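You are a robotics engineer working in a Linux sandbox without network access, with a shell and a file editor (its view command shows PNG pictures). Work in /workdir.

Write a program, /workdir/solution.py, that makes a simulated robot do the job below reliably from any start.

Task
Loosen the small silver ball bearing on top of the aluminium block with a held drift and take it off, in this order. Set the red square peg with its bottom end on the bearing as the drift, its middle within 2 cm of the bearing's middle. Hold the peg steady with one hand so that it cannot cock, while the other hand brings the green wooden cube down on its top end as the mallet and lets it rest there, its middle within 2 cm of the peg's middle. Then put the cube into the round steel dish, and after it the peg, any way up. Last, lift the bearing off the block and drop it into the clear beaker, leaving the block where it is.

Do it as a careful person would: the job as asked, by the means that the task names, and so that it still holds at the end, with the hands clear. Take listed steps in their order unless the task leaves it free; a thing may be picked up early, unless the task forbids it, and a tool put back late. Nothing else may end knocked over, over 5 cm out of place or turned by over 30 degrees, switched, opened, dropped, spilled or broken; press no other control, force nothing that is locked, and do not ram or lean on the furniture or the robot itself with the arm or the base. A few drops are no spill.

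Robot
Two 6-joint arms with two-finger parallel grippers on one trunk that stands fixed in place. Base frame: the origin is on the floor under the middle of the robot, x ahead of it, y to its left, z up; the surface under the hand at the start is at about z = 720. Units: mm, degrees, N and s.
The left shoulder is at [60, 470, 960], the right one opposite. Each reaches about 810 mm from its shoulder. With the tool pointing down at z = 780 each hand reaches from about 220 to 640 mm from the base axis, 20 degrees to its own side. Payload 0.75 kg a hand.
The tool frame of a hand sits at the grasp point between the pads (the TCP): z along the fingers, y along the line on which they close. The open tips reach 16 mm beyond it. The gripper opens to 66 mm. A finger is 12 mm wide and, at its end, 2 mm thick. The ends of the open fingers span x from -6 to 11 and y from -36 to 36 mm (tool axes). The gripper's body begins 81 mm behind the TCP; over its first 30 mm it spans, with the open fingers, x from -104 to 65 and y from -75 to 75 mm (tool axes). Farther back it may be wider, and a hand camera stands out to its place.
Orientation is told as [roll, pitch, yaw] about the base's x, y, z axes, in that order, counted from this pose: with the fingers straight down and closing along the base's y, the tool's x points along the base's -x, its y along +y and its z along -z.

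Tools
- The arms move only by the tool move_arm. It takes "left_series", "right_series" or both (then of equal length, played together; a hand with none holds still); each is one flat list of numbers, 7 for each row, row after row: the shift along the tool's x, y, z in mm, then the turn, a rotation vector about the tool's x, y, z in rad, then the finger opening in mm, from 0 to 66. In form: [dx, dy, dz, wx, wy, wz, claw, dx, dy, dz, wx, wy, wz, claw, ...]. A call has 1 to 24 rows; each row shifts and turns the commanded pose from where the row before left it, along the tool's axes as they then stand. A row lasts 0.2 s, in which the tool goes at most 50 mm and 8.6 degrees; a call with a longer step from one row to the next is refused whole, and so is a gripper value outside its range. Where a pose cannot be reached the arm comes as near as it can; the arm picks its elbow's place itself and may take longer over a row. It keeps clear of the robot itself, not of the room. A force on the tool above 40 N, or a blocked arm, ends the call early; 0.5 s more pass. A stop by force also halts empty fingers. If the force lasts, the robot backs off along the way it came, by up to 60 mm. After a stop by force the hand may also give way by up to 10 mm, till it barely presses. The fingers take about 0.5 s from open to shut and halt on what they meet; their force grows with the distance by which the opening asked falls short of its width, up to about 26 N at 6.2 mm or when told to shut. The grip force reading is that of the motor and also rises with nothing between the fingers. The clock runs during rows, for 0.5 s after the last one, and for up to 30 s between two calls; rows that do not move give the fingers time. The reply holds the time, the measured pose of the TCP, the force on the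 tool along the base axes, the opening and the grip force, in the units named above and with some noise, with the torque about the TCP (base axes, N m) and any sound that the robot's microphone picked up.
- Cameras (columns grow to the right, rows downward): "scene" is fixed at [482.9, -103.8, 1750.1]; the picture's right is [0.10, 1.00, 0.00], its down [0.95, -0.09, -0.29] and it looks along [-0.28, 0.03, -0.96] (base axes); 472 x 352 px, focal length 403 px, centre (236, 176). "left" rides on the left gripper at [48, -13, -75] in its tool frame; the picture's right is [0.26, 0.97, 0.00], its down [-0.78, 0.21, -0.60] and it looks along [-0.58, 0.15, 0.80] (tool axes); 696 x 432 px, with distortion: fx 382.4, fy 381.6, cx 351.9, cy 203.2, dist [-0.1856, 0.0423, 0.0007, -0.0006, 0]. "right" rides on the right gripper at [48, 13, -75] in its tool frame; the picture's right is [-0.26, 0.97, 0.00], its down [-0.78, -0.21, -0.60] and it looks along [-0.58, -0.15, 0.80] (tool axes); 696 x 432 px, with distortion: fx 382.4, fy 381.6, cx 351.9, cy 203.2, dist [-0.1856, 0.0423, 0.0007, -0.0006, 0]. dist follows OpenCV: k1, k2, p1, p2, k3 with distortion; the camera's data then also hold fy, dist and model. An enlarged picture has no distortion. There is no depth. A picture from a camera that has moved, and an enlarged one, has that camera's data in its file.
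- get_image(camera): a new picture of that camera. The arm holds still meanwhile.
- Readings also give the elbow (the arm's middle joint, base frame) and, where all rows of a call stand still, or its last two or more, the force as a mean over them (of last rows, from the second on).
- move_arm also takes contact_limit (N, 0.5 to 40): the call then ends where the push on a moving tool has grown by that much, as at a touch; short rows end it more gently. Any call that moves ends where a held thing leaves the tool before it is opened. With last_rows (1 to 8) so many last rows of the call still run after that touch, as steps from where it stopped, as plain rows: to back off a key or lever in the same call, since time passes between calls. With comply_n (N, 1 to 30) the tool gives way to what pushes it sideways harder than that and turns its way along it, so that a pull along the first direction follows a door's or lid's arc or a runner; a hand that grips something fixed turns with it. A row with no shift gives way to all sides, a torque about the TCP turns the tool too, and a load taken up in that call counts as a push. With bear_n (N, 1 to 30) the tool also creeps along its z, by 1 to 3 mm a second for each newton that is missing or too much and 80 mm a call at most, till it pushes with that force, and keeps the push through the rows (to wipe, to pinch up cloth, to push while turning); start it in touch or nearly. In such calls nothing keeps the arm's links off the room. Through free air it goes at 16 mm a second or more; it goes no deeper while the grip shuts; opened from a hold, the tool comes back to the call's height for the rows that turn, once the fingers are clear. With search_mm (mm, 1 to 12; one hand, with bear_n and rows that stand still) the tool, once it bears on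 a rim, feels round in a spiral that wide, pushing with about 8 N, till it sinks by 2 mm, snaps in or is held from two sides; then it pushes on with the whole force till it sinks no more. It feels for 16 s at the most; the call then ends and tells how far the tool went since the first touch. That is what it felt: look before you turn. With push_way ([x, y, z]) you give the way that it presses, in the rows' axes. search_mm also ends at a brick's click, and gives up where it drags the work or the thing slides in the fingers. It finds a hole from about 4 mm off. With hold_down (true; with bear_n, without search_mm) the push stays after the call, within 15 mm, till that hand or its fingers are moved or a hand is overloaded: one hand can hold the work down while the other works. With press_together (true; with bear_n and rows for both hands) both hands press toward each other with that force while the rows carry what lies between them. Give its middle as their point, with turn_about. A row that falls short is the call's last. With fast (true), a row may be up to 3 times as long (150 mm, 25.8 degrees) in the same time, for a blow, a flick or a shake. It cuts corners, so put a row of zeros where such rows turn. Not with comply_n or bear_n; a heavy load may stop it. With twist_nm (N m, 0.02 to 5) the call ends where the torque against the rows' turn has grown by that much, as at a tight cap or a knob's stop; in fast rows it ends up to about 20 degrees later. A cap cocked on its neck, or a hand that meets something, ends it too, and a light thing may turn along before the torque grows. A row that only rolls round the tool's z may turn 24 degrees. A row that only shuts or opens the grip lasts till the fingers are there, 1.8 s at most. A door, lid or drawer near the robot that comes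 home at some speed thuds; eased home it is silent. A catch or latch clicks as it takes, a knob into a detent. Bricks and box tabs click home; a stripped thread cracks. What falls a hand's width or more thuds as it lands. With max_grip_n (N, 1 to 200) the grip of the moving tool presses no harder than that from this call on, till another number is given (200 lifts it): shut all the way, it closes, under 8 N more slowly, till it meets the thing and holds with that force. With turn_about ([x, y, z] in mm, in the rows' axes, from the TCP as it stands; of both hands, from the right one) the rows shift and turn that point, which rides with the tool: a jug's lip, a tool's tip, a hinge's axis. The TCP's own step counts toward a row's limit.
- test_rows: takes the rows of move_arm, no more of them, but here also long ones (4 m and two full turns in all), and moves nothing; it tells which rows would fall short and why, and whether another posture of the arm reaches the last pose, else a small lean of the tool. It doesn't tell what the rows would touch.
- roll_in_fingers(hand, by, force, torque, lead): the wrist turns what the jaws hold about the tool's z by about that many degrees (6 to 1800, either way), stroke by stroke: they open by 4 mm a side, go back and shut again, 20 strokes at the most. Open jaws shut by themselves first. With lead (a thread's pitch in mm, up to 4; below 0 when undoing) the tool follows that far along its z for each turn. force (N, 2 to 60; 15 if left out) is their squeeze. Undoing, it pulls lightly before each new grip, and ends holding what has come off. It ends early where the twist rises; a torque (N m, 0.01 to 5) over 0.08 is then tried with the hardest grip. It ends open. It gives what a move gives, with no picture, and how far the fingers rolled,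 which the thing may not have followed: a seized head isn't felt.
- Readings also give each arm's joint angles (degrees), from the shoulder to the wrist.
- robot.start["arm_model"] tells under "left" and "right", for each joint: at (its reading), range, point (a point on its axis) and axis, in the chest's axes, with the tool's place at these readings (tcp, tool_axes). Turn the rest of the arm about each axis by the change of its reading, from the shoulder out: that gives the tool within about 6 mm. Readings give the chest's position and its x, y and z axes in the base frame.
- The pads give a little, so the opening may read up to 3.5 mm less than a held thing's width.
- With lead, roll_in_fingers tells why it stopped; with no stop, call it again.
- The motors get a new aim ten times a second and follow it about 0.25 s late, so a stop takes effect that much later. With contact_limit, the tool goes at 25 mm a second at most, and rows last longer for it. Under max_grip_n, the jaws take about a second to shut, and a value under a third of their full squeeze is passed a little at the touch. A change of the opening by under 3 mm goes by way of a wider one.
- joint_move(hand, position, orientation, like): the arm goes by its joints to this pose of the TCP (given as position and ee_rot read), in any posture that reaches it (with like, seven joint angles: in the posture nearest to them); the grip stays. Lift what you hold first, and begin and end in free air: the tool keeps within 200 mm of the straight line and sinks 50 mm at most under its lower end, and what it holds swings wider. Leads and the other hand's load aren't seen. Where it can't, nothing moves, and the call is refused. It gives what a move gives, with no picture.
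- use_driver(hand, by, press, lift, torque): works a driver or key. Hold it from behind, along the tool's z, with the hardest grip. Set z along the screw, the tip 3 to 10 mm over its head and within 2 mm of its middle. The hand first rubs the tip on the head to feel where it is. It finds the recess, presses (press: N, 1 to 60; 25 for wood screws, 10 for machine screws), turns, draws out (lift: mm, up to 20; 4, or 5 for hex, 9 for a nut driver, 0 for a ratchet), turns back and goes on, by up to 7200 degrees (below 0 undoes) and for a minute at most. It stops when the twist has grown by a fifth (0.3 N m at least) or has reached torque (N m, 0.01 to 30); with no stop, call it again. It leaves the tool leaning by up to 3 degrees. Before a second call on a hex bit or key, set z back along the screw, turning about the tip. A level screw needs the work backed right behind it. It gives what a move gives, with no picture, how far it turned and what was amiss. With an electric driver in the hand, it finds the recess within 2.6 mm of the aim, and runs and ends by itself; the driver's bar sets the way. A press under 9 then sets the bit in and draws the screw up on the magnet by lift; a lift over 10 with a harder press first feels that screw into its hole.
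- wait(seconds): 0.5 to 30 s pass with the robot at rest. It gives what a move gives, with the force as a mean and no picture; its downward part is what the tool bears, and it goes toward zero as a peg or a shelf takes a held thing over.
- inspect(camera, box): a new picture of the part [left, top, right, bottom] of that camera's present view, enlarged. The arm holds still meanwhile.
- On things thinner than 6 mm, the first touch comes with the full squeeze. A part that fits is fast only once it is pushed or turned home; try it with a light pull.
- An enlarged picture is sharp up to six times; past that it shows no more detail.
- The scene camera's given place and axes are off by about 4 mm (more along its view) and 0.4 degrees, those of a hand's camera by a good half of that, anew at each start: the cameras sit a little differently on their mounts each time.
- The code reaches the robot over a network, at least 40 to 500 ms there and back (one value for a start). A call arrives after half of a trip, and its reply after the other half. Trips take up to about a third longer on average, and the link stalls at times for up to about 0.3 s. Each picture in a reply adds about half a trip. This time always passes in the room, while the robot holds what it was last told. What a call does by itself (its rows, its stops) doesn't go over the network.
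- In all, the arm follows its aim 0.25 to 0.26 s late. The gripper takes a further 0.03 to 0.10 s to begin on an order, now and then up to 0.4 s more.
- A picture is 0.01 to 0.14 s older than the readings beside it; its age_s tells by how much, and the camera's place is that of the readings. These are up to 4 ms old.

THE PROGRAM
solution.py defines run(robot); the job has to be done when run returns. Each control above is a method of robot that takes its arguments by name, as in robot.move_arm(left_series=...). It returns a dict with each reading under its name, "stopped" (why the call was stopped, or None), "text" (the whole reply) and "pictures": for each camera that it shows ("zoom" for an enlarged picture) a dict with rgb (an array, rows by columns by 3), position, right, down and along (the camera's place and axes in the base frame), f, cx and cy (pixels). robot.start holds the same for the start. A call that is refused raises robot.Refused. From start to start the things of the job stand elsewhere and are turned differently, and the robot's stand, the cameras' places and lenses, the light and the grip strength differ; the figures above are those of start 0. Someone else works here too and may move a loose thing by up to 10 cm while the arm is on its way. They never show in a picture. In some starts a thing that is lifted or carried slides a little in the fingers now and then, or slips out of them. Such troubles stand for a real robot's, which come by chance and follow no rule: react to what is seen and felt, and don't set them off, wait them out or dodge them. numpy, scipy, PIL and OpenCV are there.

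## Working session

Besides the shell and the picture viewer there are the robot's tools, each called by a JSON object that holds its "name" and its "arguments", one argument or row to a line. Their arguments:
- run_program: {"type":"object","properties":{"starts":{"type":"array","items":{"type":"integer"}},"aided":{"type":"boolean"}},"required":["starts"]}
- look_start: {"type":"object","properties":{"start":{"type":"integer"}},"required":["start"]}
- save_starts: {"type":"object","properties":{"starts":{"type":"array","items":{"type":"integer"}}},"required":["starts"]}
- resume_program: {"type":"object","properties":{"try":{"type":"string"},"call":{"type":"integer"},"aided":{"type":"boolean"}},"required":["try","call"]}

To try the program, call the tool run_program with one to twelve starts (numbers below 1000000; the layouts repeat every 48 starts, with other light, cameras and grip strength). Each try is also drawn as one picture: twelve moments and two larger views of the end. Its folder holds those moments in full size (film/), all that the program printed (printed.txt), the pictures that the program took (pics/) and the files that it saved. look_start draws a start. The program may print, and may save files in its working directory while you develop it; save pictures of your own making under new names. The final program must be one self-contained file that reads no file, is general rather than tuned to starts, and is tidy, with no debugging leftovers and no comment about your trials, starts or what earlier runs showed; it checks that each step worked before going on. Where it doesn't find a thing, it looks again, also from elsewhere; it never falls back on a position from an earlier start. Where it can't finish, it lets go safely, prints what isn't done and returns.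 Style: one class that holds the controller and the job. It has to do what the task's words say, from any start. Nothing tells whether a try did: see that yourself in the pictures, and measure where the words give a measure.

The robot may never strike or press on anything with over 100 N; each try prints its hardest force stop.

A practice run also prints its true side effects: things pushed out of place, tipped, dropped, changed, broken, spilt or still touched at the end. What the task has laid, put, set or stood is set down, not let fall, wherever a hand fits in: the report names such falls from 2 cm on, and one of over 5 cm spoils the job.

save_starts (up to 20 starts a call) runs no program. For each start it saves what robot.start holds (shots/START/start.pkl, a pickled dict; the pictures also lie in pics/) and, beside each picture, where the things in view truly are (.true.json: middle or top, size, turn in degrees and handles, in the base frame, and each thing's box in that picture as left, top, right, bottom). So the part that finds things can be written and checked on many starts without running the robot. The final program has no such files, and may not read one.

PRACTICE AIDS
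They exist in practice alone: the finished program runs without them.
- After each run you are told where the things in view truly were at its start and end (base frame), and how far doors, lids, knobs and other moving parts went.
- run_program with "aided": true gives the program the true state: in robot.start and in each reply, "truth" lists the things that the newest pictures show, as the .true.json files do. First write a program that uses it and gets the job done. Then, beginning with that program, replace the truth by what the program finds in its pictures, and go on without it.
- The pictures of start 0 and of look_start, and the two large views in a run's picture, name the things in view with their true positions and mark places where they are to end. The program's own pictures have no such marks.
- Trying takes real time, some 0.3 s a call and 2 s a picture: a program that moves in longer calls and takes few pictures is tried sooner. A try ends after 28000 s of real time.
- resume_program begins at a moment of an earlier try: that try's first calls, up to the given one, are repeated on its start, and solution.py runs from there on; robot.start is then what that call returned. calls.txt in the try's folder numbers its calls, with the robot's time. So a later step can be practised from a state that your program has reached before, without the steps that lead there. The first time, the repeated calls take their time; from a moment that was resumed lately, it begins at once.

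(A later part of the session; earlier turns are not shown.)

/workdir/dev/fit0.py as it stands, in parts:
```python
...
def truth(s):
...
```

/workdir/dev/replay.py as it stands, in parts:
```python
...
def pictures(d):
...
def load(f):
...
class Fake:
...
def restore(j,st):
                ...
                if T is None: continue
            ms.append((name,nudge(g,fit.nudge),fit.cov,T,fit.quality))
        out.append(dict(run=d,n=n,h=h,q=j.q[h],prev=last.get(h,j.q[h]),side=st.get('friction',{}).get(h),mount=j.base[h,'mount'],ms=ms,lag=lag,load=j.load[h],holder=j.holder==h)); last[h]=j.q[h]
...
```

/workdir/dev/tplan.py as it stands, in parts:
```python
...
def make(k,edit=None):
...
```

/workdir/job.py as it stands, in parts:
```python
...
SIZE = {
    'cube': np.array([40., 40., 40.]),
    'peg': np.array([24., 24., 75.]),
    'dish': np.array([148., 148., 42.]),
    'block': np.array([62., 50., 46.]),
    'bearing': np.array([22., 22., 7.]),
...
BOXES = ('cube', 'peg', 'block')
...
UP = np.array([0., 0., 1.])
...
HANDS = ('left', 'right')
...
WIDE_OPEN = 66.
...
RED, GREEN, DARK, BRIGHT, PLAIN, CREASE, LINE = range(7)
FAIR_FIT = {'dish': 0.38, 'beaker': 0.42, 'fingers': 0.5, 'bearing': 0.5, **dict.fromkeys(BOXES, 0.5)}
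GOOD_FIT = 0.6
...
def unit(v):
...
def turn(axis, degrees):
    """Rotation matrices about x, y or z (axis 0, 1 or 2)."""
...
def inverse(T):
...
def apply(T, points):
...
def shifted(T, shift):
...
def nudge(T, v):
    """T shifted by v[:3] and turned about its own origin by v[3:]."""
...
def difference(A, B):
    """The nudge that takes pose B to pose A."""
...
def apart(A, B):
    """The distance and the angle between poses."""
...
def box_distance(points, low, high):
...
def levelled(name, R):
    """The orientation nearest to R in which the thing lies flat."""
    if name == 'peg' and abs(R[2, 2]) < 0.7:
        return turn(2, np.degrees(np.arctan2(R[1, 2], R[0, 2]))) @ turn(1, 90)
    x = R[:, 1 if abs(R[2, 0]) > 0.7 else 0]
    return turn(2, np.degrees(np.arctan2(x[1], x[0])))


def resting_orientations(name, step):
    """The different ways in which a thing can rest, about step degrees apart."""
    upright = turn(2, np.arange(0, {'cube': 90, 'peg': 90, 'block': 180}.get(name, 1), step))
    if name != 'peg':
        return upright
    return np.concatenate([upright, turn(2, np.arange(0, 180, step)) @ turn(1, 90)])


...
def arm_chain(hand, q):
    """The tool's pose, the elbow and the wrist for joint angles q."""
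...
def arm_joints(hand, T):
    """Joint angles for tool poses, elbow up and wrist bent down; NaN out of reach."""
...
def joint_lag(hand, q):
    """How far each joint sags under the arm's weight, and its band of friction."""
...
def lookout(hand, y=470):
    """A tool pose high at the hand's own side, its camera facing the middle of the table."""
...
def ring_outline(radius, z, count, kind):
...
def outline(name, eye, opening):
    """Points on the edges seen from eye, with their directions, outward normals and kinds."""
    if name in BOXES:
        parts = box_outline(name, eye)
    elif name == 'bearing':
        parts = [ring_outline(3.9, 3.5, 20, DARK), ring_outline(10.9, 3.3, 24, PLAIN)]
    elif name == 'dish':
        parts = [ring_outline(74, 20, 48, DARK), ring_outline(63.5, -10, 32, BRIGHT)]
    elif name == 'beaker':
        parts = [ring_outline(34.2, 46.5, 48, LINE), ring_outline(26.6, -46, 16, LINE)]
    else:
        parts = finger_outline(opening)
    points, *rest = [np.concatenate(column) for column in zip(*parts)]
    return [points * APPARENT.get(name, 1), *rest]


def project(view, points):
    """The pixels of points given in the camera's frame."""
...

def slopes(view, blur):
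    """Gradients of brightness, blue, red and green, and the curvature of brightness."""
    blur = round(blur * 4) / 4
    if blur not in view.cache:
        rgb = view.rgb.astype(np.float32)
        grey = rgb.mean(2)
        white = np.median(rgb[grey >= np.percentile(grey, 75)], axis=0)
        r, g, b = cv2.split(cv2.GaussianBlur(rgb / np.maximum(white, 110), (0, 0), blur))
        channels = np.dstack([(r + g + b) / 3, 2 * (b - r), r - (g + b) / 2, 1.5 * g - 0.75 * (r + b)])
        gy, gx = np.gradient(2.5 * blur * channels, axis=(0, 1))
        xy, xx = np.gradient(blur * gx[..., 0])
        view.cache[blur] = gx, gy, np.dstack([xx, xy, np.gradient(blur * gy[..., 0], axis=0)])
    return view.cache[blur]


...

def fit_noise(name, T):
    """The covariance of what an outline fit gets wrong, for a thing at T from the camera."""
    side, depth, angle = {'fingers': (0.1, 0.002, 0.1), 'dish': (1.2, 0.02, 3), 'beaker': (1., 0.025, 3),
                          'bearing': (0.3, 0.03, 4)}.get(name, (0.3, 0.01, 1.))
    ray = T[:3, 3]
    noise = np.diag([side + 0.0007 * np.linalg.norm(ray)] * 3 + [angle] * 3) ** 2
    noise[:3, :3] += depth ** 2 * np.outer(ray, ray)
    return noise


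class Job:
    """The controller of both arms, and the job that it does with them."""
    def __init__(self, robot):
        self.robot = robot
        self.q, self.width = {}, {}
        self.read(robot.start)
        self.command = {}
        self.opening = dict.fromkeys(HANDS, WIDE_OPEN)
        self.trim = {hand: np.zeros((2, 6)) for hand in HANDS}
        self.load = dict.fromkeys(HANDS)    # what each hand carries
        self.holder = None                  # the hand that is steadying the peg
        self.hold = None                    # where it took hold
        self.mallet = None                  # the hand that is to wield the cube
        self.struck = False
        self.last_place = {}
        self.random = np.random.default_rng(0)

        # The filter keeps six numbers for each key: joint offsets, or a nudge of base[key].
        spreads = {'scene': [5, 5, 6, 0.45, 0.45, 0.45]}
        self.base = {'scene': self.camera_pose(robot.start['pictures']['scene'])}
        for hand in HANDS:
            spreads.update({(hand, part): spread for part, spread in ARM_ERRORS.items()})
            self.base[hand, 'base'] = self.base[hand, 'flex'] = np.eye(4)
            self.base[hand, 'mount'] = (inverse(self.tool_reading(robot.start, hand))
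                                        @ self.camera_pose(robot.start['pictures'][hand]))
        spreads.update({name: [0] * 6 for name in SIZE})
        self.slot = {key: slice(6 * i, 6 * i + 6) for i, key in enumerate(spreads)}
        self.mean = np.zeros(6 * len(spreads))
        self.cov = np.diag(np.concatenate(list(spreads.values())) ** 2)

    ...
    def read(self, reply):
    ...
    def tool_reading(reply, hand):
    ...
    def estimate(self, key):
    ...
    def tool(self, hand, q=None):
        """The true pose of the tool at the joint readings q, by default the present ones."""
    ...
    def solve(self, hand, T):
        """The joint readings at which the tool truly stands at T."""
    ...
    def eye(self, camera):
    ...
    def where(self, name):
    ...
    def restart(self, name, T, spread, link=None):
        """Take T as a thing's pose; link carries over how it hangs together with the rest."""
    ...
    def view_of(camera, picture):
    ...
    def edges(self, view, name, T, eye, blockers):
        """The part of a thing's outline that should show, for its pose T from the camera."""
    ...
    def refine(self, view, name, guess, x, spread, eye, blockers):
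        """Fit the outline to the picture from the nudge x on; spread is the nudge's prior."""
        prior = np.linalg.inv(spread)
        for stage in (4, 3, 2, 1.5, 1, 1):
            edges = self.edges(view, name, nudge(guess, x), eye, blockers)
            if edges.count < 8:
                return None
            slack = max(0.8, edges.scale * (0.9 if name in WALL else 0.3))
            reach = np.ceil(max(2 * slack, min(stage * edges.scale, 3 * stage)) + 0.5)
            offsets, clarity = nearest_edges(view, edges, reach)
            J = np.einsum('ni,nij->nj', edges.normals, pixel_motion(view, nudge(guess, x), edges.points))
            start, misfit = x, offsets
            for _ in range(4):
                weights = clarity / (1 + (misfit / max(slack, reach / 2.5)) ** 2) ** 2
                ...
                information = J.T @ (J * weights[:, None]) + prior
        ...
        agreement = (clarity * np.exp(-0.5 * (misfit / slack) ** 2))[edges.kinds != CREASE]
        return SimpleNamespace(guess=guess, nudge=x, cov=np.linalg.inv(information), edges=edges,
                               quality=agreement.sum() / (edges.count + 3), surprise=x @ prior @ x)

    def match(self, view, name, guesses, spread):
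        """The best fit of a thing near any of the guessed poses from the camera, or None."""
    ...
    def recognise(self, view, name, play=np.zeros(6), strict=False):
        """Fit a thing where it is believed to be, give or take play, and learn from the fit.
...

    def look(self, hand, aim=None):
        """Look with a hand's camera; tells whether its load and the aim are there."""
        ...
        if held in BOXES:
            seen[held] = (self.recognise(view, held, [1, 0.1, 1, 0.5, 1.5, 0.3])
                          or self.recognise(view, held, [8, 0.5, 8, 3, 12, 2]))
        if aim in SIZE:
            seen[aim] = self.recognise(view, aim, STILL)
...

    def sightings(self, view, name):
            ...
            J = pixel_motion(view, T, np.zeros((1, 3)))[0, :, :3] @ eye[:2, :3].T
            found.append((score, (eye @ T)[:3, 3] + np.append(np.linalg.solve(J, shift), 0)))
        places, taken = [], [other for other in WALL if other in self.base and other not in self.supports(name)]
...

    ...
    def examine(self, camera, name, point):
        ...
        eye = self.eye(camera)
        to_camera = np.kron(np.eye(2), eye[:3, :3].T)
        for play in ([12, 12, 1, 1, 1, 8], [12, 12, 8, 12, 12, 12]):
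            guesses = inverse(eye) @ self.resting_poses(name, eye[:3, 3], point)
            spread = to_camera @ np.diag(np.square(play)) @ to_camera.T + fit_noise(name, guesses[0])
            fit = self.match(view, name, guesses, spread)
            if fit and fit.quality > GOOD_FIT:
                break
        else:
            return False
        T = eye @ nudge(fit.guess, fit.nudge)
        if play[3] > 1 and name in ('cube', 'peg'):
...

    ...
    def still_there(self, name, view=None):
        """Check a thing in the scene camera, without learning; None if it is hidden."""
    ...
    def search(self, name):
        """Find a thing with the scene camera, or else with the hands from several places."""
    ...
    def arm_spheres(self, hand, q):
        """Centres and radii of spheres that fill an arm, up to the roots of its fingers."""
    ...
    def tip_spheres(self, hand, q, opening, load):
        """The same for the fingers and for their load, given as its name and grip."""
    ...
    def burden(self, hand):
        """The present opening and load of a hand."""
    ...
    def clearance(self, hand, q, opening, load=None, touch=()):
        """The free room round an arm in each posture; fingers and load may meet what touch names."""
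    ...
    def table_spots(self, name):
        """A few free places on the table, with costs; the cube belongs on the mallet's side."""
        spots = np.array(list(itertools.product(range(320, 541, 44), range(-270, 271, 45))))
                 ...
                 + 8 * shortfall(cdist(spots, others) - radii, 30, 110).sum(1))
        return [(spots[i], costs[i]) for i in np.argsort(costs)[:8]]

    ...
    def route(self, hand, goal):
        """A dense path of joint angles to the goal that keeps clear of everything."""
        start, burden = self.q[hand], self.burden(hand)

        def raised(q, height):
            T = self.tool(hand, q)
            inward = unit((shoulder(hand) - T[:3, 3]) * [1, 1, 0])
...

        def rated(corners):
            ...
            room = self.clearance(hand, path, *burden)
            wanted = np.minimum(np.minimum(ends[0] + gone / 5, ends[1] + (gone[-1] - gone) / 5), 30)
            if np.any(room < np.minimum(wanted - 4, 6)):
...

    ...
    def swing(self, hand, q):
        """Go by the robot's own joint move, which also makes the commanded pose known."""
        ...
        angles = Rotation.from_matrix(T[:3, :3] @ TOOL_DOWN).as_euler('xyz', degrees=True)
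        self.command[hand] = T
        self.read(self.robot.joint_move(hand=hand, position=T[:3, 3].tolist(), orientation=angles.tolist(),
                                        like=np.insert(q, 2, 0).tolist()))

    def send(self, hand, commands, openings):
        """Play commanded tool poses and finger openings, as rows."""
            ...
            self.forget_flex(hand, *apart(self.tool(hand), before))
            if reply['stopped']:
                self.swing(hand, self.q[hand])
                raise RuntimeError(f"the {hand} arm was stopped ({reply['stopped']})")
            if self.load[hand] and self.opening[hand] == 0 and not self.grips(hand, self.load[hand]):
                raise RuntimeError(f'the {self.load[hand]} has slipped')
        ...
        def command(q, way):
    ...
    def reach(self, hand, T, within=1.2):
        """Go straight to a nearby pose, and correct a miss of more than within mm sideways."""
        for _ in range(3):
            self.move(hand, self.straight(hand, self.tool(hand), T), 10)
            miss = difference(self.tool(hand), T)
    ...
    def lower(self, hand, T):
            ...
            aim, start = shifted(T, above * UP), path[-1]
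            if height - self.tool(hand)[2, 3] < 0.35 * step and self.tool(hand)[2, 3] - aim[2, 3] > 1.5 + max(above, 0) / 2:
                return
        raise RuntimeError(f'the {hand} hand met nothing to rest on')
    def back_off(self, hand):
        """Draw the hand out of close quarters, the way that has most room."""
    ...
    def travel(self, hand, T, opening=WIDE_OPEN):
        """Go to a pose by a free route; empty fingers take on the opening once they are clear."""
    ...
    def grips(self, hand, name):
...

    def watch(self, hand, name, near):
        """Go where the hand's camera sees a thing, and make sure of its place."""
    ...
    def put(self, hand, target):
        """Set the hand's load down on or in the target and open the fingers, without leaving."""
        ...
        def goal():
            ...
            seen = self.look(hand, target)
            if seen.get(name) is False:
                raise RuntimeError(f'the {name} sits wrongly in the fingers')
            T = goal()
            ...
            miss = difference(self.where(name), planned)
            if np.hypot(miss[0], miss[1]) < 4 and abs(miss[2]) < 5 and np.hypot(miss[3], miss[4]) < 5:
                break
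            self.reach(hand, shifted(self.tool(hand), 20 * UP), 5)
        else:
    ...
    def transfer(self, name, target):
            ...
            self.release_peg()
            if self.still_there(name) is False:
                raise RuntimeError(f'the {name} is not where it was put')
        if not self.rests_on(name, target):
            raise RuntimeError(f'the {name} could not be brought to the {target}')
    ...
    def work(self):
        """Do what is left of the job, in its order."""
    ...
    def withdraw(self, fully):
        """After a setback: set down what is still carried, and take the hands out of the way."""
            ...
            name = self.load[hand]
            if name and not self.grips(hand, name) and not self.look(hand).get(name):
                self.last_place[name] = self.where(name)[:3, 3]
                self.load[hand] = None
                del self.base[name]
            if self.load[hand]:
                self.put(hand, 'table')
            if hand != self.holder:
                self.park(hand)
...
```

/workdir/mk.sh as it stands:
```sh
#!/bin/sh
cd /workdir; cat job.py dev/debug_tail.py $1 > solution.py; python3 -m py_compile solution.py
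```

```bash
cd /workdir && export OMP_NUM_THREADS=1 OPENBLAS_NUM_THREADS=1 && python3 - <<'E'
s=open('job.py').read()
def rep(a,b):
    global s
    assert s.count(a)==1,(s.count(a),a)
    s=s.replace(a,b)
rep("""    if name == 'peg' and abs(R[2, 2]) < 0.7:
        return turn(2,""","""    if name == 'bearing':
        return turn(0, 180 * (R[2, 2] < 0))
    if name == 'peg' and abs(R[2, 2]) < 0.7:
        return turn(2,""")
rep("""    upright = turn(2, np.arange(0, {'cube'""","""    if name == 'bearing':
        return turn(0, np.array([0, 180]))
    upright = turn(2, np.arange(0, {'cube'""")
rep("""        parts = [ring_outline(3.9, 3.5, 20, DARK), ring_outline(10.9, 3.3, 24, PLAIN)]
""","""        bore = [ring_outline(3.9, 3.5, 20, DARK)] if eye[2] > 0 else []     # it shows from one side only
        parts = bore + [ring_outline(10.9, 3.3 * np.sign(eye[2]), 24, PLAIN)]
""")
rep('''def slopes(view, blur):''','''def balanced(view):
    """The picture's colours relative to those of the white table."""
    if 'balanced' not in view.cache:
        rgb = view.rgb.astype(np.float32)
        grey = rgb.mean(2)
        white = np.median(rgb[grey >= np.percentile(grey, 75)], axis=0)
        view.cache['balanced'] = rgb / np.maximum(white, 110)
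    return view.cache['balanced']


def plausible(view, name, T):
    """Whether the block or the bearing, at T from the camera, would lie on bright pixels."""
    points = apply(T, ring_outline(SIZE[name][1] / 3, SIZE[name][2] / 2, 12, PLAIN)[0])
    x, y = np.clip(project(view, points), 0, view.size - 1).astype(int).T
    return name not in ('block', 'bearing') or np.median(balanced(view)[y, x]) > 0.55


def slopes(view, blur):''')
rep("""        rgb = view.rgb.astype(np.float32)
        grey = rgb.mean(2)
        white = np.median(rgb[grey >= np.percentile(grey, 75)], axis=0)
        r, g, b = cv2.split(cv2.GaussianBlur(rgb / np.maximum(white, 110), (0, 0), blur))
""","""        r, g, b = cv2.split(cv2.GaussianBlur(balanced(view), (0, 0), blur))
""")
rep("""def fit_noise(name, T):""",'''def turned_spread(R, spread):
    """The covariance of a nudge whose spread is given along the axes R."""
    axes = np.kron(np.eye(2), R)
    return axes @ np.diag(np.square(spread)) @ axes.T


def fit_noise(name, T):''')
rep("""        to_camera = np.kron(np.eye(2), eye[:3, :3].T)
""","")
rep("""            spread = to_camera @ np.diag(np.square(play)) @ to_camera.T + fit_noise(name, guesses[0])
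            fit = self.match(view, name, guesses, spread)
            if fit and fit.quality > GOOD_FIT:
""","""            fit = self.match(view, name, guesses, turned_spread(eye[:3, :3].T, play) + fit_noise(name, guesses[0]))
            if fit and fit.quality > GOOD_FIT and fit.edges.share > 0.4 and plausible(view, name, fit.pose):
""")
rep("T = eye @ nudge(fit.guess, fit.nudge)","T = eye @ fit.pose")
rep("SimpleNamespace(guess=guess, nudge=x,","SimpleNamespace(pose=nudge(guess, x), nudge=x,")
rep("""            found.append((score, (eye @ T)""","""            found.append((score * edges.share ** 0.5, (eye @ T)""")
rep("""            seen[held] = (self.recognise(view, held, [1, 0.1, 1, 0.5, 1.5, 0.3])
                          or self.recognise(view, held, [8, 0.5, 8, 3, 12, 2]))
""","""            seen[held] = self.track_load(view, hand)
""")
rep("""    def look(self, hand, aim=None):""",'''    def track_load(self, view, hand):
        """Recognise a hand's load, which may have slid or swung in the fingers."""
        name, mount = self.load[hand], self.estimate((hand, 'mount'))
        grip, down = self.estimate(name), unit(self.tool(hand)[2, :3] * [-1, 0, -1])
        swings = range(-60, 61, 20) if name == 'peg' else (-20, 0, 20)
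        guesses = [inverse(mount) @ nudge(grip, np.array([*slide * down, 0, swing, 0]))
                   for slide in (-12, 0, 12, 24, 36) for swing in swings]
        spread = turned_spread(mount[:3, :3].T, [6, 1, 6, 2, 10, 2]) + fit_noise(name, guesses[0])
        fit = self.match(view, name, guesses, spread)
        if fit and fit.quality > FAIR_FIT[name]:
            distance, angle = apart(mount @ fit.pose, grip)
            if distance > 3 or angle > 5:
                self.restart(name, mount @ fit.pose, [3, 1, 3, 2, 4, 2])
        return self.recognise(view, name, [1, 0.1, 1, 0.5, 1.5, 0.3])

    def look(self, hand, aim=None):''')
rep("for i in np.argsort(costs)[:8]]","for i in np.argsort(costs)[:30]]")
rep('"""A few free places on the table,','"""Free places on the table,')
rep("""            if height - self.tool(hand)[2, 3] < 0.35 * step and self.tool(hand)[2, 3] - aim[2, 3] > 1.5 + max(above, 0) / 2:
""","""            now = self.tool(hand)[2, 3]
            if height - now < 0.35 * step and now - aim[2, 3] > 1.5 + np.clip(now - T[2, 3], 0, 4):
""")
rep("ends[1] + (gone[-1] - gone) / 5), 30)","ends[1] + (gone[-1] - gone) / 5), ample)")
rep("""        start, burden = self.q[hand], self.burden(hand)

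        def raised""","""        start, burden = self.q[hand], self.burden(hand)
        ample = 45 if self.load[hand] else 30       # a load may slide down on the way

        def raised""")
rep("""            if self.still_there(name) is False:
                raise RuntimeError(f'the {name} is not where it was put')
""","""            if self.still_there(name) is False:
                self.search(name)
""")
open('job.py','w').write(s)
E
sed -i 's/nudge(g,fit.nudge)/fit.pose/' dev/replay.py
cat > dev/tload.py <<'E'
from replay import *
import time
for d in sys.argv[1:]:
    j=Job(Fake(d))
    for n,st,f in pictures(d):
        h=st['camera']
        if h=='scene' or st['load'][h] not in BOXES or 'zoom' in f: continue
        restore(j,st); view=j.view_of(h,load(f)); name=j.load[h]; g=j.estimate(name); b=j.base[name]; t0=time.time()
        r=j.track_load(view,h); dd=difference(j.estimate(name),g)
        print(d[-7:],n,name,r,'RESTART' if j.base[name] is not b else '',dd, f'{time.time()-t0:.1f}s', j.where(name)[:3,3]-st['truth'][name]['centre'] if name in st['truth'] else '')
E
python3 dev/tload.py runs/015_start99 runs/015_start97 runs/015_start129 runs/014_start98 | cut -c1-150
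```

```text
start99 31 peg True RESTART [ 5.5 -0.4 33.9  0.5  0.2  0.4] 1.3s [-1.5  3.5  0.3]
start99 34 peg True RESTART [ 6.   0.  32.8  0.3 -0.3 -1.5] 0.7s [-1.6  2.8  0.5]
start99 36 peg True RESTART [ 6.1  0.4 33.1 -0.6  0.5  0.2] 0.9s [-1.3  4.4  0.5]
start97 28 peg True  [ 0.3 -0.   0.3  0.1 -0.   0.1] 0.7s [ 3.5 -1.9  0.5]
start97 32 peg True  [ 0.1 -0.  -0.1 -0.   0.3 -0.1] 0.6s [ 2.2 -1.8  0.5]
start97 34 peg True  [ 0.  -0.  -0.1 -0.  -0.1 -0. ] 0.8s [ 3.  -1.7  0.6]
start97 40 peg True  [ 0.1 -0.  -0.1 -0.   0.1 -0. ] 0.6s [ 3.3 -1.7 -0. ]
start97 97 cube True  [0.1 0.  0.2 0.2 0.1 0. ] 0.4s [ 2.8 -1.1  0.1]
start97 104 cube True  [ 1.4  0.   1.9 -0.1  2.2 -0. ] 0.5s [ 3.3 -1.3  3.6]
start97 106 cube True  [ 0.   0.   0.5 -0.   0.6 -0. ] 0.5s [ 3.5 -2.1  1.7]
start97 112 cube True  [-0.1  0.   0.1 -0.1  0.1  0. ] 0.6s [ 3.6 -1.7  2. ]
start97 127 cube True  [-1.   0.1  0.1  0.2 -1.1 -0. ] 1.1s [ 3.9 -1.8 -0.1]
start97 131 cube True  [-0.1 -0.   0.1 -0.1  0.6  0. ] 0.4s [3.3 2.  2.3]
start97 133 cube True  [-0.1 -0.   0.1 -0.1  0.7  0. ] 0.5s [2.6 1.3 1. ]
start97 138 cube True  [-0.1 -0.  -0.   0.   0.1 -0. ] 0.5s [3.2 1.2 0.6]
start97 165 peg True  [-1.3  0.   0.  -0.4  0.1 -0.4] 0.7s [ 2.9 -1.4  0.4]
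start97 170 peg True RESTART [ 0.7  0.   4.8 -0.2 -0.3 -0.4] 0.8s [3.6 1.6 0.8]
start97 172 peg True  [-0.4  0.   1.  -0.2  0.2 -0.1] 0.6s [3.2 0.6 0.8]
start97 179 peg True  [-0.2 -0.   0.4 -0.1 -0.1 -0.1] 0.7s [2.9 1.3 0.3]
tart129 27 peg True  [-0.7 -0.   0.3  0.   1.  -0.1] 0.7s [0.5 1.4 0.5]
tart129 31 peg True  [-0.1  0.   0.1  0.2  0.1  0.1] 0.6s [ 1.3 -0.5  0.6]
tart129 33 peg True  [-0.1  0.   0.1  0.1 -0.   0.1] 0.5s [ 0.7  1.1 -0.4]
tart129 40 peg True  [0.  0.  0.1 0.1 0.1 0.1] 0.5s [ 1.   0.8 -0.5]
tart129 71 cube True  [-0.4  0.1  0.5 -0.  -0.3 -0. ] 0.5s [-1.1  1.9 -0.2]
tart129 75 cube True  [-0.1  0.   0.1  0.  -0.  -0. ] 0.4s [-0.9  3.  -0.3]
tart129 81 cube True  [-0.  -0.   0.   0.1  0.1  0. ] 0.5s [-1.1  2.5  0.1]
tart129 107 cube True  [-1.   0.1  0.2 -0.1 -0.2  0.1] 0.4s [ 0.2  1.4 -0.7]
tart129 113 cube True  [-0.1 -0.   0.1 -0.1  0.   0. ] 0.6s [-1.7  1.1 -1. ]
tart129 115 cube True  [ 0.1  0.  -0.  -0.  -0.1  0. ] 0.4s [-0.8  1.8 -1.1]
tart129 122 cube True  [ 0.  0.  0. -0. -0.  0.] 0.3s [-0.3  2.1 -1.4]
tart129 140 cube True  [-1.7  0.1  0.3 -0.1  0.8 -0. ] 0.6s [-0.9  1.2  0.1]
tart129 144 cube True  [-0.  -0.   0.3  0.  -0.5 -0. ] 0.5s [0.8 2.1 1.1]
tart129 146 cube True  [-0.2 -0.   0.2  0.1 -0.2 -0. ] 0.7s [1.2 2.3 0.7]
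tart129 153 cube True  [-0.1 -0.   0.1  0.  -0.1 -0. ] 0.5s [0.7 2.5 0.6]
tart129 178 peg True  [-0.7 -0.   0.  -0.2  0.1 -0.1] 1.1s [-0.8  0.6 -0.2]
tart129 181 peg True  [ 0.2 -0.1 -0.  -0.  -0.1 -0. ] 0.9s [-0.5  0.2  1.1]
tart129 183 peg True  [ 0.6 -0.1 -0.4 -0.3  0.  -0.2] 0.7s [-1.3  1.  -0.2]
tart129 188 peg True  [-0.5  0.   0.2  0.1  0.2 -0.1] 0.7s [-0.8  0.6 -0. ]
start98 27 peg True RESTART [ 1.2  0.1  3.9 -0.1  2.3 -0.4] 0.9s [-2.7 -3.5 -0.1]
start98 31 peg True  [ 0.   0.   0.6 -0.  -0.1 -0.1] 0.8s [-4.7 -3.4  0.5]
start98 33 peg True  [-0.1  0.   0.2  0.   0.2 -0.1] 0.8s [-3.8 -3.5  0.4]
start98 38 peg True  [-0.1  0.   0.1 -0.   0.1 -0.1] 0.7s [-3.3 -3.2  0.3]
start98 68 cube True  [-0.3  0.1  0.5 -0.3 -0.7 -0.1] 0.4s [-0.8 -2.   0.6]
start98 71 cube True  [-0.3 -0.   0.2  0.1  0.9  0. ] 0.4s [ 0.8 -2.2  0.6]
start98 73 cube True  [-0.   0.   0.  -0.   0.2 -0. ] 0.6s [ 0.6 -2.8  0.1]
start98 77 cube True RESTART [ 0.6  0.   5.3 -0.   1.2  0.1] 0.5s [ 1.4 -1.9  0.1]
start98 87 cube True  [-1.1  0.1  0.2 -0.1  0.  -0. ] 0.7s [ 1.1 -2.2  0.8]
start98 91 cube True  [ 0.2  0.   0.1 -0.1 -1.1 -0.1] 0.6s [ 1.8 -2.7  1. ]
start98 93 cube True  [ 0.   0.  -0.1 -0.  -0.3 -0.1] 0.5s [ 1.9 -2.9  2.2]
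start98 100 cube True  [-0.2  0.   0.2 -0.   0.8  0. ] 0.7s [ 1.9 -3.3  1.7]
start98 125 peg True  [-0.8 -0.   0.7 -0.5  0.2  0.3] 0.7s [ 0.3 -2.4  0.4]
start98 129 peg True  [-0.3  0.   0.3 -0.3  0.5 -0.3] 0.8s [ 1.4 -2.4  0.7]
start98 131 peg True  [-0.2 -0.1  0.2 -0.1  0.3 -0.2] 0.8s [ 1.5 -1.7 -0.2]
start98 137 peg True  [-0.1 -0.1  0.2 -0.1  0.1  0. ] 0.7s [ 1.4 -1.4  0.5]
```

```bash
cd /workdir && export OMP_NUM_THREADS=1 OPENBLAS_NUM_THREADS=1 && cat > dev/tstart.py <<'E'
from tplan import *
for k in range(60):
    j=make(k); o=[]
    tr=truth(k); b=tr['block'][:2,3]
    for h in HANDS:
        g=arm_joints(h,lookout(h)); path=np.linspace(j.q[h],g,30)
        c=j.clearance(h,path,66); p=j.tool(h)[:3,3]
        # tower as it truly stands
        cen,rad=map(lambda a:np.concatenate(a,-2) if a[0].ndim>1 else np.concatenate(a),zip(j.arm_spheres(h,path),j.tip_spheres(h,path,66,None)))
        lo=np.array([b[0]+40-210,b[1]+862-95,720]); hi=np.array([b[0]+40+210,b[1]+862+95,1070])
        o.append(f"{h[0]} {p} min {c.min():.0f} tower {(box_distance(cen,lo,hi)-rad).min():.0f} z {j.tool(h,path)[:,2,3].min():.0f}")
        j.q[h]=g
    print(k,*o)
E
python3 dev/tstart.py | awk '{print}' | cut -c1-130; python3 - <<'E'
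import json,glob
for f in glob.glob('/workdir/shots/*/pics/*.true.json'):
    t=json.load(open(f)); t=t if isinstance(t,list) else t.get('things',t)
    r=[x for x in t if 'tower' in x['name'] or 'book' in x['name']]
    if len(r)==2: print(f,r); break
E
```

```text
0 l [ 267.  112. 1073.] min 85 tower 120 z 1040 r [ 323. -145. 1025.] min 135 tower 733 z 1025
1 l [ 309.  174. 1085.] min 85 tower 219 z 1040 r [ 316. -158. 1061.] min 136 tower 849 z 1040
2 l [ 328.  133. 1050.] min 85 tower 169 z 1040 r [ 320. -151. 1044.] min 135 tower 791 z 1040
3 l [ 290.   10. 1063.] min 85 tower 120 z 1040 r [ 309. -342. 1045.] min 139 tower 931 z 1040
4 l [ 328.  135. 1054.] min 85 tower 169 z 1040 r [ 263. -121. 1079.] min 136 tower 763 z 1040
5 l [ 332.  126. 1048.] min 85 tower 169 z 1040 r [ 307. -176. 1078.] min 137 tower 818 z 1040
6 l [ 314.  166. 1071.] min 85 tower 219 z 1040 r [ 274.  -96. 1071.] min 134 tower 788 z 1040
7 l [ 312.  168. 1108.] min 85 tower 169 z 1040 r [ 396. -471. 1036.] min 139 tower 1105 z 1036
8 l [ 329.  130. 1000.] min 85 tower 169 z 1000 r [ 309. -173. 1059.] min 137 tower 813 z 1040
9 l [ 323.  145. 1023.] min 85 tower 169 z 1023 r [ 324. -143. 1063.] min 135 tower 784 z 1040
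10 l [ 278.   83. 1079.] min 85 tower 169 z 1040 r [ 324. -142. 1001.] min 134 tower 780 z 1001
11 l [ 327.  135. 1001.] min 85 tower 169 z 1001 r [ 309. -172. 1065.] min 137 tower 814 z 1040
12 l [ 334.  118. 1001.] min 85 tower 169 z 1001 r [ 372. -190. 1001.] min 135 tower 828 z 1001
13 l [ 379.  177. 1000.] min 85 tower 219 z 1000 r [ 337. -107. 1049.] min 131 tower 797 z 1040
14 l [ 315.  162. 1042.] min 85 tower 219 z 1040 r [ 340.  -97. 1000.] min 131 tower 785 z 1000
15 l [ 335.  117. 1001.] min 85 tower 169 z 1001 r [ 261. -127. 1096.] min 136 tower 772 z 1040
16 l [ 345.  238. 1064.] min 85 tower 219 z 1040 r [ 332. -123. 1001.] min 133 tower 811 z 1001
17 l [ 333.  121. 1030.] min 85 tower 169 z 1030 r [ 311. -170. 1074.] min 136 tower 811 z 1040
18 l [ 310.  172. 1092.] min 85 tower 169 z 1040 r [ 330. -128. 1001.] min 133 tower 765 z 1001
19 l [ 345.   78. 1000.] min 85 tower 120 z 1000 r [ 296. -195. 1117.] min 138 tower 792 z 1040
20 l [ 302.  186. 1103.] min 85 tower 219 z 1040 r [345. -81. 999.] min 129 tower 768 z 999
21 l [ 266.  116. 1072.] min 85 tower 169 z 1040 r [ 322. -148. 1039.] min 135 tower 787 z 1039
22 l [ 265.  117. 1087.] min 85 tower 169 z 1040 r [ 367. -201. 1039.] min 136 tower 840 z 1039
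23 l [349.  57. 999.] min 85 tower 120 z 999 r [ 405. -329. 1023.] min 137 tower 918 z 1023
24 l [ 264.  121. 1097.] min 85 tower 169 z 1040 r [ 320. -152. 1052.] min 135 tower 792 z 1040
25 l [ 270.  107. 1079.] min 85 tower 169 z 1040 r [ 323. -146. 1002.] min 135 tower 783 z 1002
26 l [ 331.  125. 1001.] min 85 tower 169 z 1001 r [ 329. -130. 1001.] min 134 tower 768 z 1001
27 l [ 337.  107. 1051.] min 85 tower 120 z 1040 r [ 300. -188. 1104.] min 137 tower 784 z 1040
28 l [ 272.  101. 1063.] min 60 tower 169 z 1040 r [ 340.  -99. 1025.] min 131 tower 737 z 1025
29 l [ 333.  121. 1001.] min 85 tower 169 z 1001 r [ 377. -180. 1001.] min 134 tower 818 z 1001
30 l [341.  95. 999.] min 85 tower 169 z 999 r [ 303. -183. 1088.] min 137 tower 826 z 1040
31 l [ 346.   77. 1023.] min 85 tower 169 z 1023 r [ 380. -176. 1001.] min 133 tower 813 z 1001
32 l [ 345.  237. 1029.] min 85 tower 219 z 1029 r [ 285.  -53. 1055.] min 129 tower 743 z 1040
33 l [ 306.  739. 1067.] min -30 tower 42 z 1040 r [ 271. -101. 1071.] min 134 tower 845 z 1040
34 l [ 368.  199. 1023.] min 85 tower 219 z 1023 r [ 330. -130. 1052.] min 134 tower 820 z 1040
35 l [ 339.  102. 1021.] min 85 tower 120 z 1021 r [ 365. -203. 1001.] min 136 tower 790 z 1001
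36 l [ 280.   78. 1057.] min 85 tower 169 z 1040 r [ 373. -190. 1000.] min 135 tower 828 z 1000
37 l [ 338.  106. 1001.] min 85 tower 219 z 1001 r [ 309. -172. 1091.] min 137 tower 865 z 1040
38 l [ 330.  131. 1001.] min 85 tower 169 z 1001 r [ 265. -119. 1078.] min 136 tower 761 z 1040
39 l [ 323.  145. 1060.] min 85 tower 219 z 1040 r [ 333. -120. 1001.] min 133 tower 808 z 1001
40 l [ 432.  271. 1021.] min 85 tower 219 z 1021 r [ 276.  -89. 1074.] min 133 tower 781 z 1040
41 l [348.  64. 999.] min 85 tower 120 z 999 r [ 321. -269. 1093.] min 139 tower 863 z 1040
42 l [ 274.   97. 1077.] min 53 tower 169 z 1040 r [ 342.  -94. 1042.] min 130 tower 733 z 1040
43 l [ 261.  128. 1081.] min 85 tower 219 z 1040 r [ 363. -209. 1055.] min 136 tower 899 z 1040
44 l [ 263.  122. 1098.] min 77 tower 219 z 1040 r [ 269. -110. 1068.] min 135 tower 802 z 1040
45 l [ 265.  119. 1097.] min 85 tower 169 z 1040 r [ 315. -163. 1060.] min 136 tower 803 z 1040
46 l [ 327.  137. 1056.] min 85 tower 169 z 1040 r [ 265. -118. 1093.] min 135 tower 762 z 1040
47 l [ 346.   76. 1000.] min 85 tower 169 z 1000 r [ 348. -232. 1079.] min 137 tower 874 z 1040
48 l [ 340.  100. 1048.] min 85 tower 120 z 1040 r [ 305. -179. 1081.] min 137 tower 772 z 1040
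49 l [ 323.  722. 1047.] min -42 tower -8 z 1040 r [ 332. -124. 1001.] min 133 tower 812 z 1001
50 l [ 333.  123. 1000.] min 85 tower 169 z 1000 r [ 315. -162. 1058.] min 136 tower 803 z 1040
51 l [352.  46. 999.] min 85 tower 120 z 999 r [ 383. -413. 1085.] min 139 tower 1006 z 1040
52 l [ 326.  141. 1053.] min 85 tower 169 z 1040 r [ 377. -180. 1000.] min 134 tower 817 z 1000
53 l [ 277.   88. 1075.] min 85 tower 169 z 1040 r [ 312. -170. 1054.] min 137 tower 810 z 1040
54 l [ 335.  115. 1001.] min 85 tower 219 z 1001 r [ 370. -194. 1036.] min 135 tower 883 z 1036
55 l [ 322.  148. 1061.] min 85 tower 169 z 1040 r [ 396. -471. 1036.] min 139 tower 1105 z 1036
56 l [ 338.  106. 1022.] min 85 tower 169 z 1022 r [ 317. -159. 1056.] min 136 tower 799 z 1040
57 l [ 320.  155. 1069.] min 85 tower 169 z 1040 r [ 336. -113. 1001.] min 132 tower 750 z 1001
58 l [ 336.  113. 1022.] min 85 tower 169 z 1022 r [ 356. -220. 1027.] min 137 tower 858 z 1027
59 l [ 335.  704. 1000.] min -87 tower -44 z 1000 r [ 303. -181. 1088.] min 137 tower 825 z 1040
/workdir/shots/33/pics/000_scene.true.json [{'name': 'log book', 'centre': [558.0, 910.0, 1060.0], 'size': [300.0, 165.0, 9.0], 'yaw': -88.0, 'tilt': 0, 'foot_top_z': [1055.0, 1064.0]}, {'name': 'computer tower', 'centre': [560.0, 912.0, 888.0], 'size': [417.0, 182.0, 335.0], 'yaw': -90.0, 'tilt': 0, 'foot_top_z': [720.0, 1055.0]}]
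```

```bash
cd /workdir && export OMP_NUM_THREADS=1 OPENBLAS_NUM_THREADS=1 && python3 - <<'E'
s=open('job.py').read()
def rep(a,b):
    global s
    assert s.count(a)==1,(s.count(a),a)
    s=s.replace(a,b)
rep("""        self.command = {}
""","""        self.command = {hand: arm_chain(hand, q - joint_lag(hand, q)[0])[0] for hand, q in self.q.items()}
""")
rep("""            if name and not self.grips(hand, name) and not self.look(hand).get(name):
                self.last_place[name] = self.where(name)[:3, 3]
                self.load[hand] = None
                del self.base[name]
            if self.load[hand]:
                self.put(hand, 'table')
""","""            if name and (self.opening[hand] or self.width[hand] < SIZE[name][0] - 6):
                self.last_place[name] = self.where(name)[:3, 3]
                self.load[hand] = None
                del self.base[name]
                self.back_off(hand)
            elif name:
                self.put(hand, 'table')
""")
rep("""        for hand in HANDS:
            self.swing(hand, arm_joints(hand, lookout(hand)))
        for attempt in range(10):
            try:
                if attempt:
                    self.withdraw(fully=attempt % 2 == 0)
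                self.work()
""","""        for attempt in range(12):
            try:
                if attempt:
                    self.withdraw(fully=attempt % 2 == 0)
                else:
                    self.clear_view()
                self.work()
""")
rep("""    def watch(self, hand, name, near):""",'''    def clear_view(self):
        """Take both hands from their first places to the lookouts, upward first if anything is near."""
        for hand in HANDS:
            if self.clearance(hand, self.q[hand][None], WIDE_OPEN)[0] < 30:
                self.swing(hand, self.solve(hand, shifted(self.tool(hand), 120 * UP)))
            self.swing(hand, self.solve(hand, lookout(hand)))

    def watch(self, hand, name, near):''')
rep("""        self.command[hand] = T
        self.read(self.robot.joint_move(hand=hand, position=T[:3, 3].tolist(), orientation=angles.tolist(),
                                        like=np.insert(q, 2, 0).tolist()))
""","""        self.read(self.robot.joint_move(hand=hand, position=T[:3, 3].tolist(), orientation=angles.tolist(),
                                        like=np.insert(q, 2, 0).tolist()))
        self.command[hand] = T
""")
rep("""            if reply['stopped']:
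                self.swing(hand, self.q[hand])
""","""            if reply['stopped']:
                self.command[hand] = self.tool_reading(reply, hand)
                self.swing(hand, self.q[hand])
""")
rep("""            if seen.get(name) is False:
                raise RuntimeError(f'the {name} sits wrongly""","""            if seen.get(name) is False and target != 'table':
                raise RuntimeError(f'the {name} sits wrongly""")
rep("""        for _ in range(3):
            self.travel(hand, shifted(goal(), 25 * UP))""","""        for attempt in range(3):
            self.travel(hand, shifted(goal(), 25 * UP))""")
rep("""            if np.hypot(miss[0], miss[1]) < 4 and abs(miss[2]) < 5 and np.hypot(miss[3], miss[4]) < 5:
                break
""","""            seated = np.hypot(miss[0], miss[1]) < 4 and abs(miss[2]) < 5 and np.hypot(miss[3], miss[4]) < 5
            if seated or (target == 'table' and attempt):
                break
""")
open('job.py','w').write(s)
E
./mk.sh; cp job.py dev/job_v4.py
```

```text
(no output)
```

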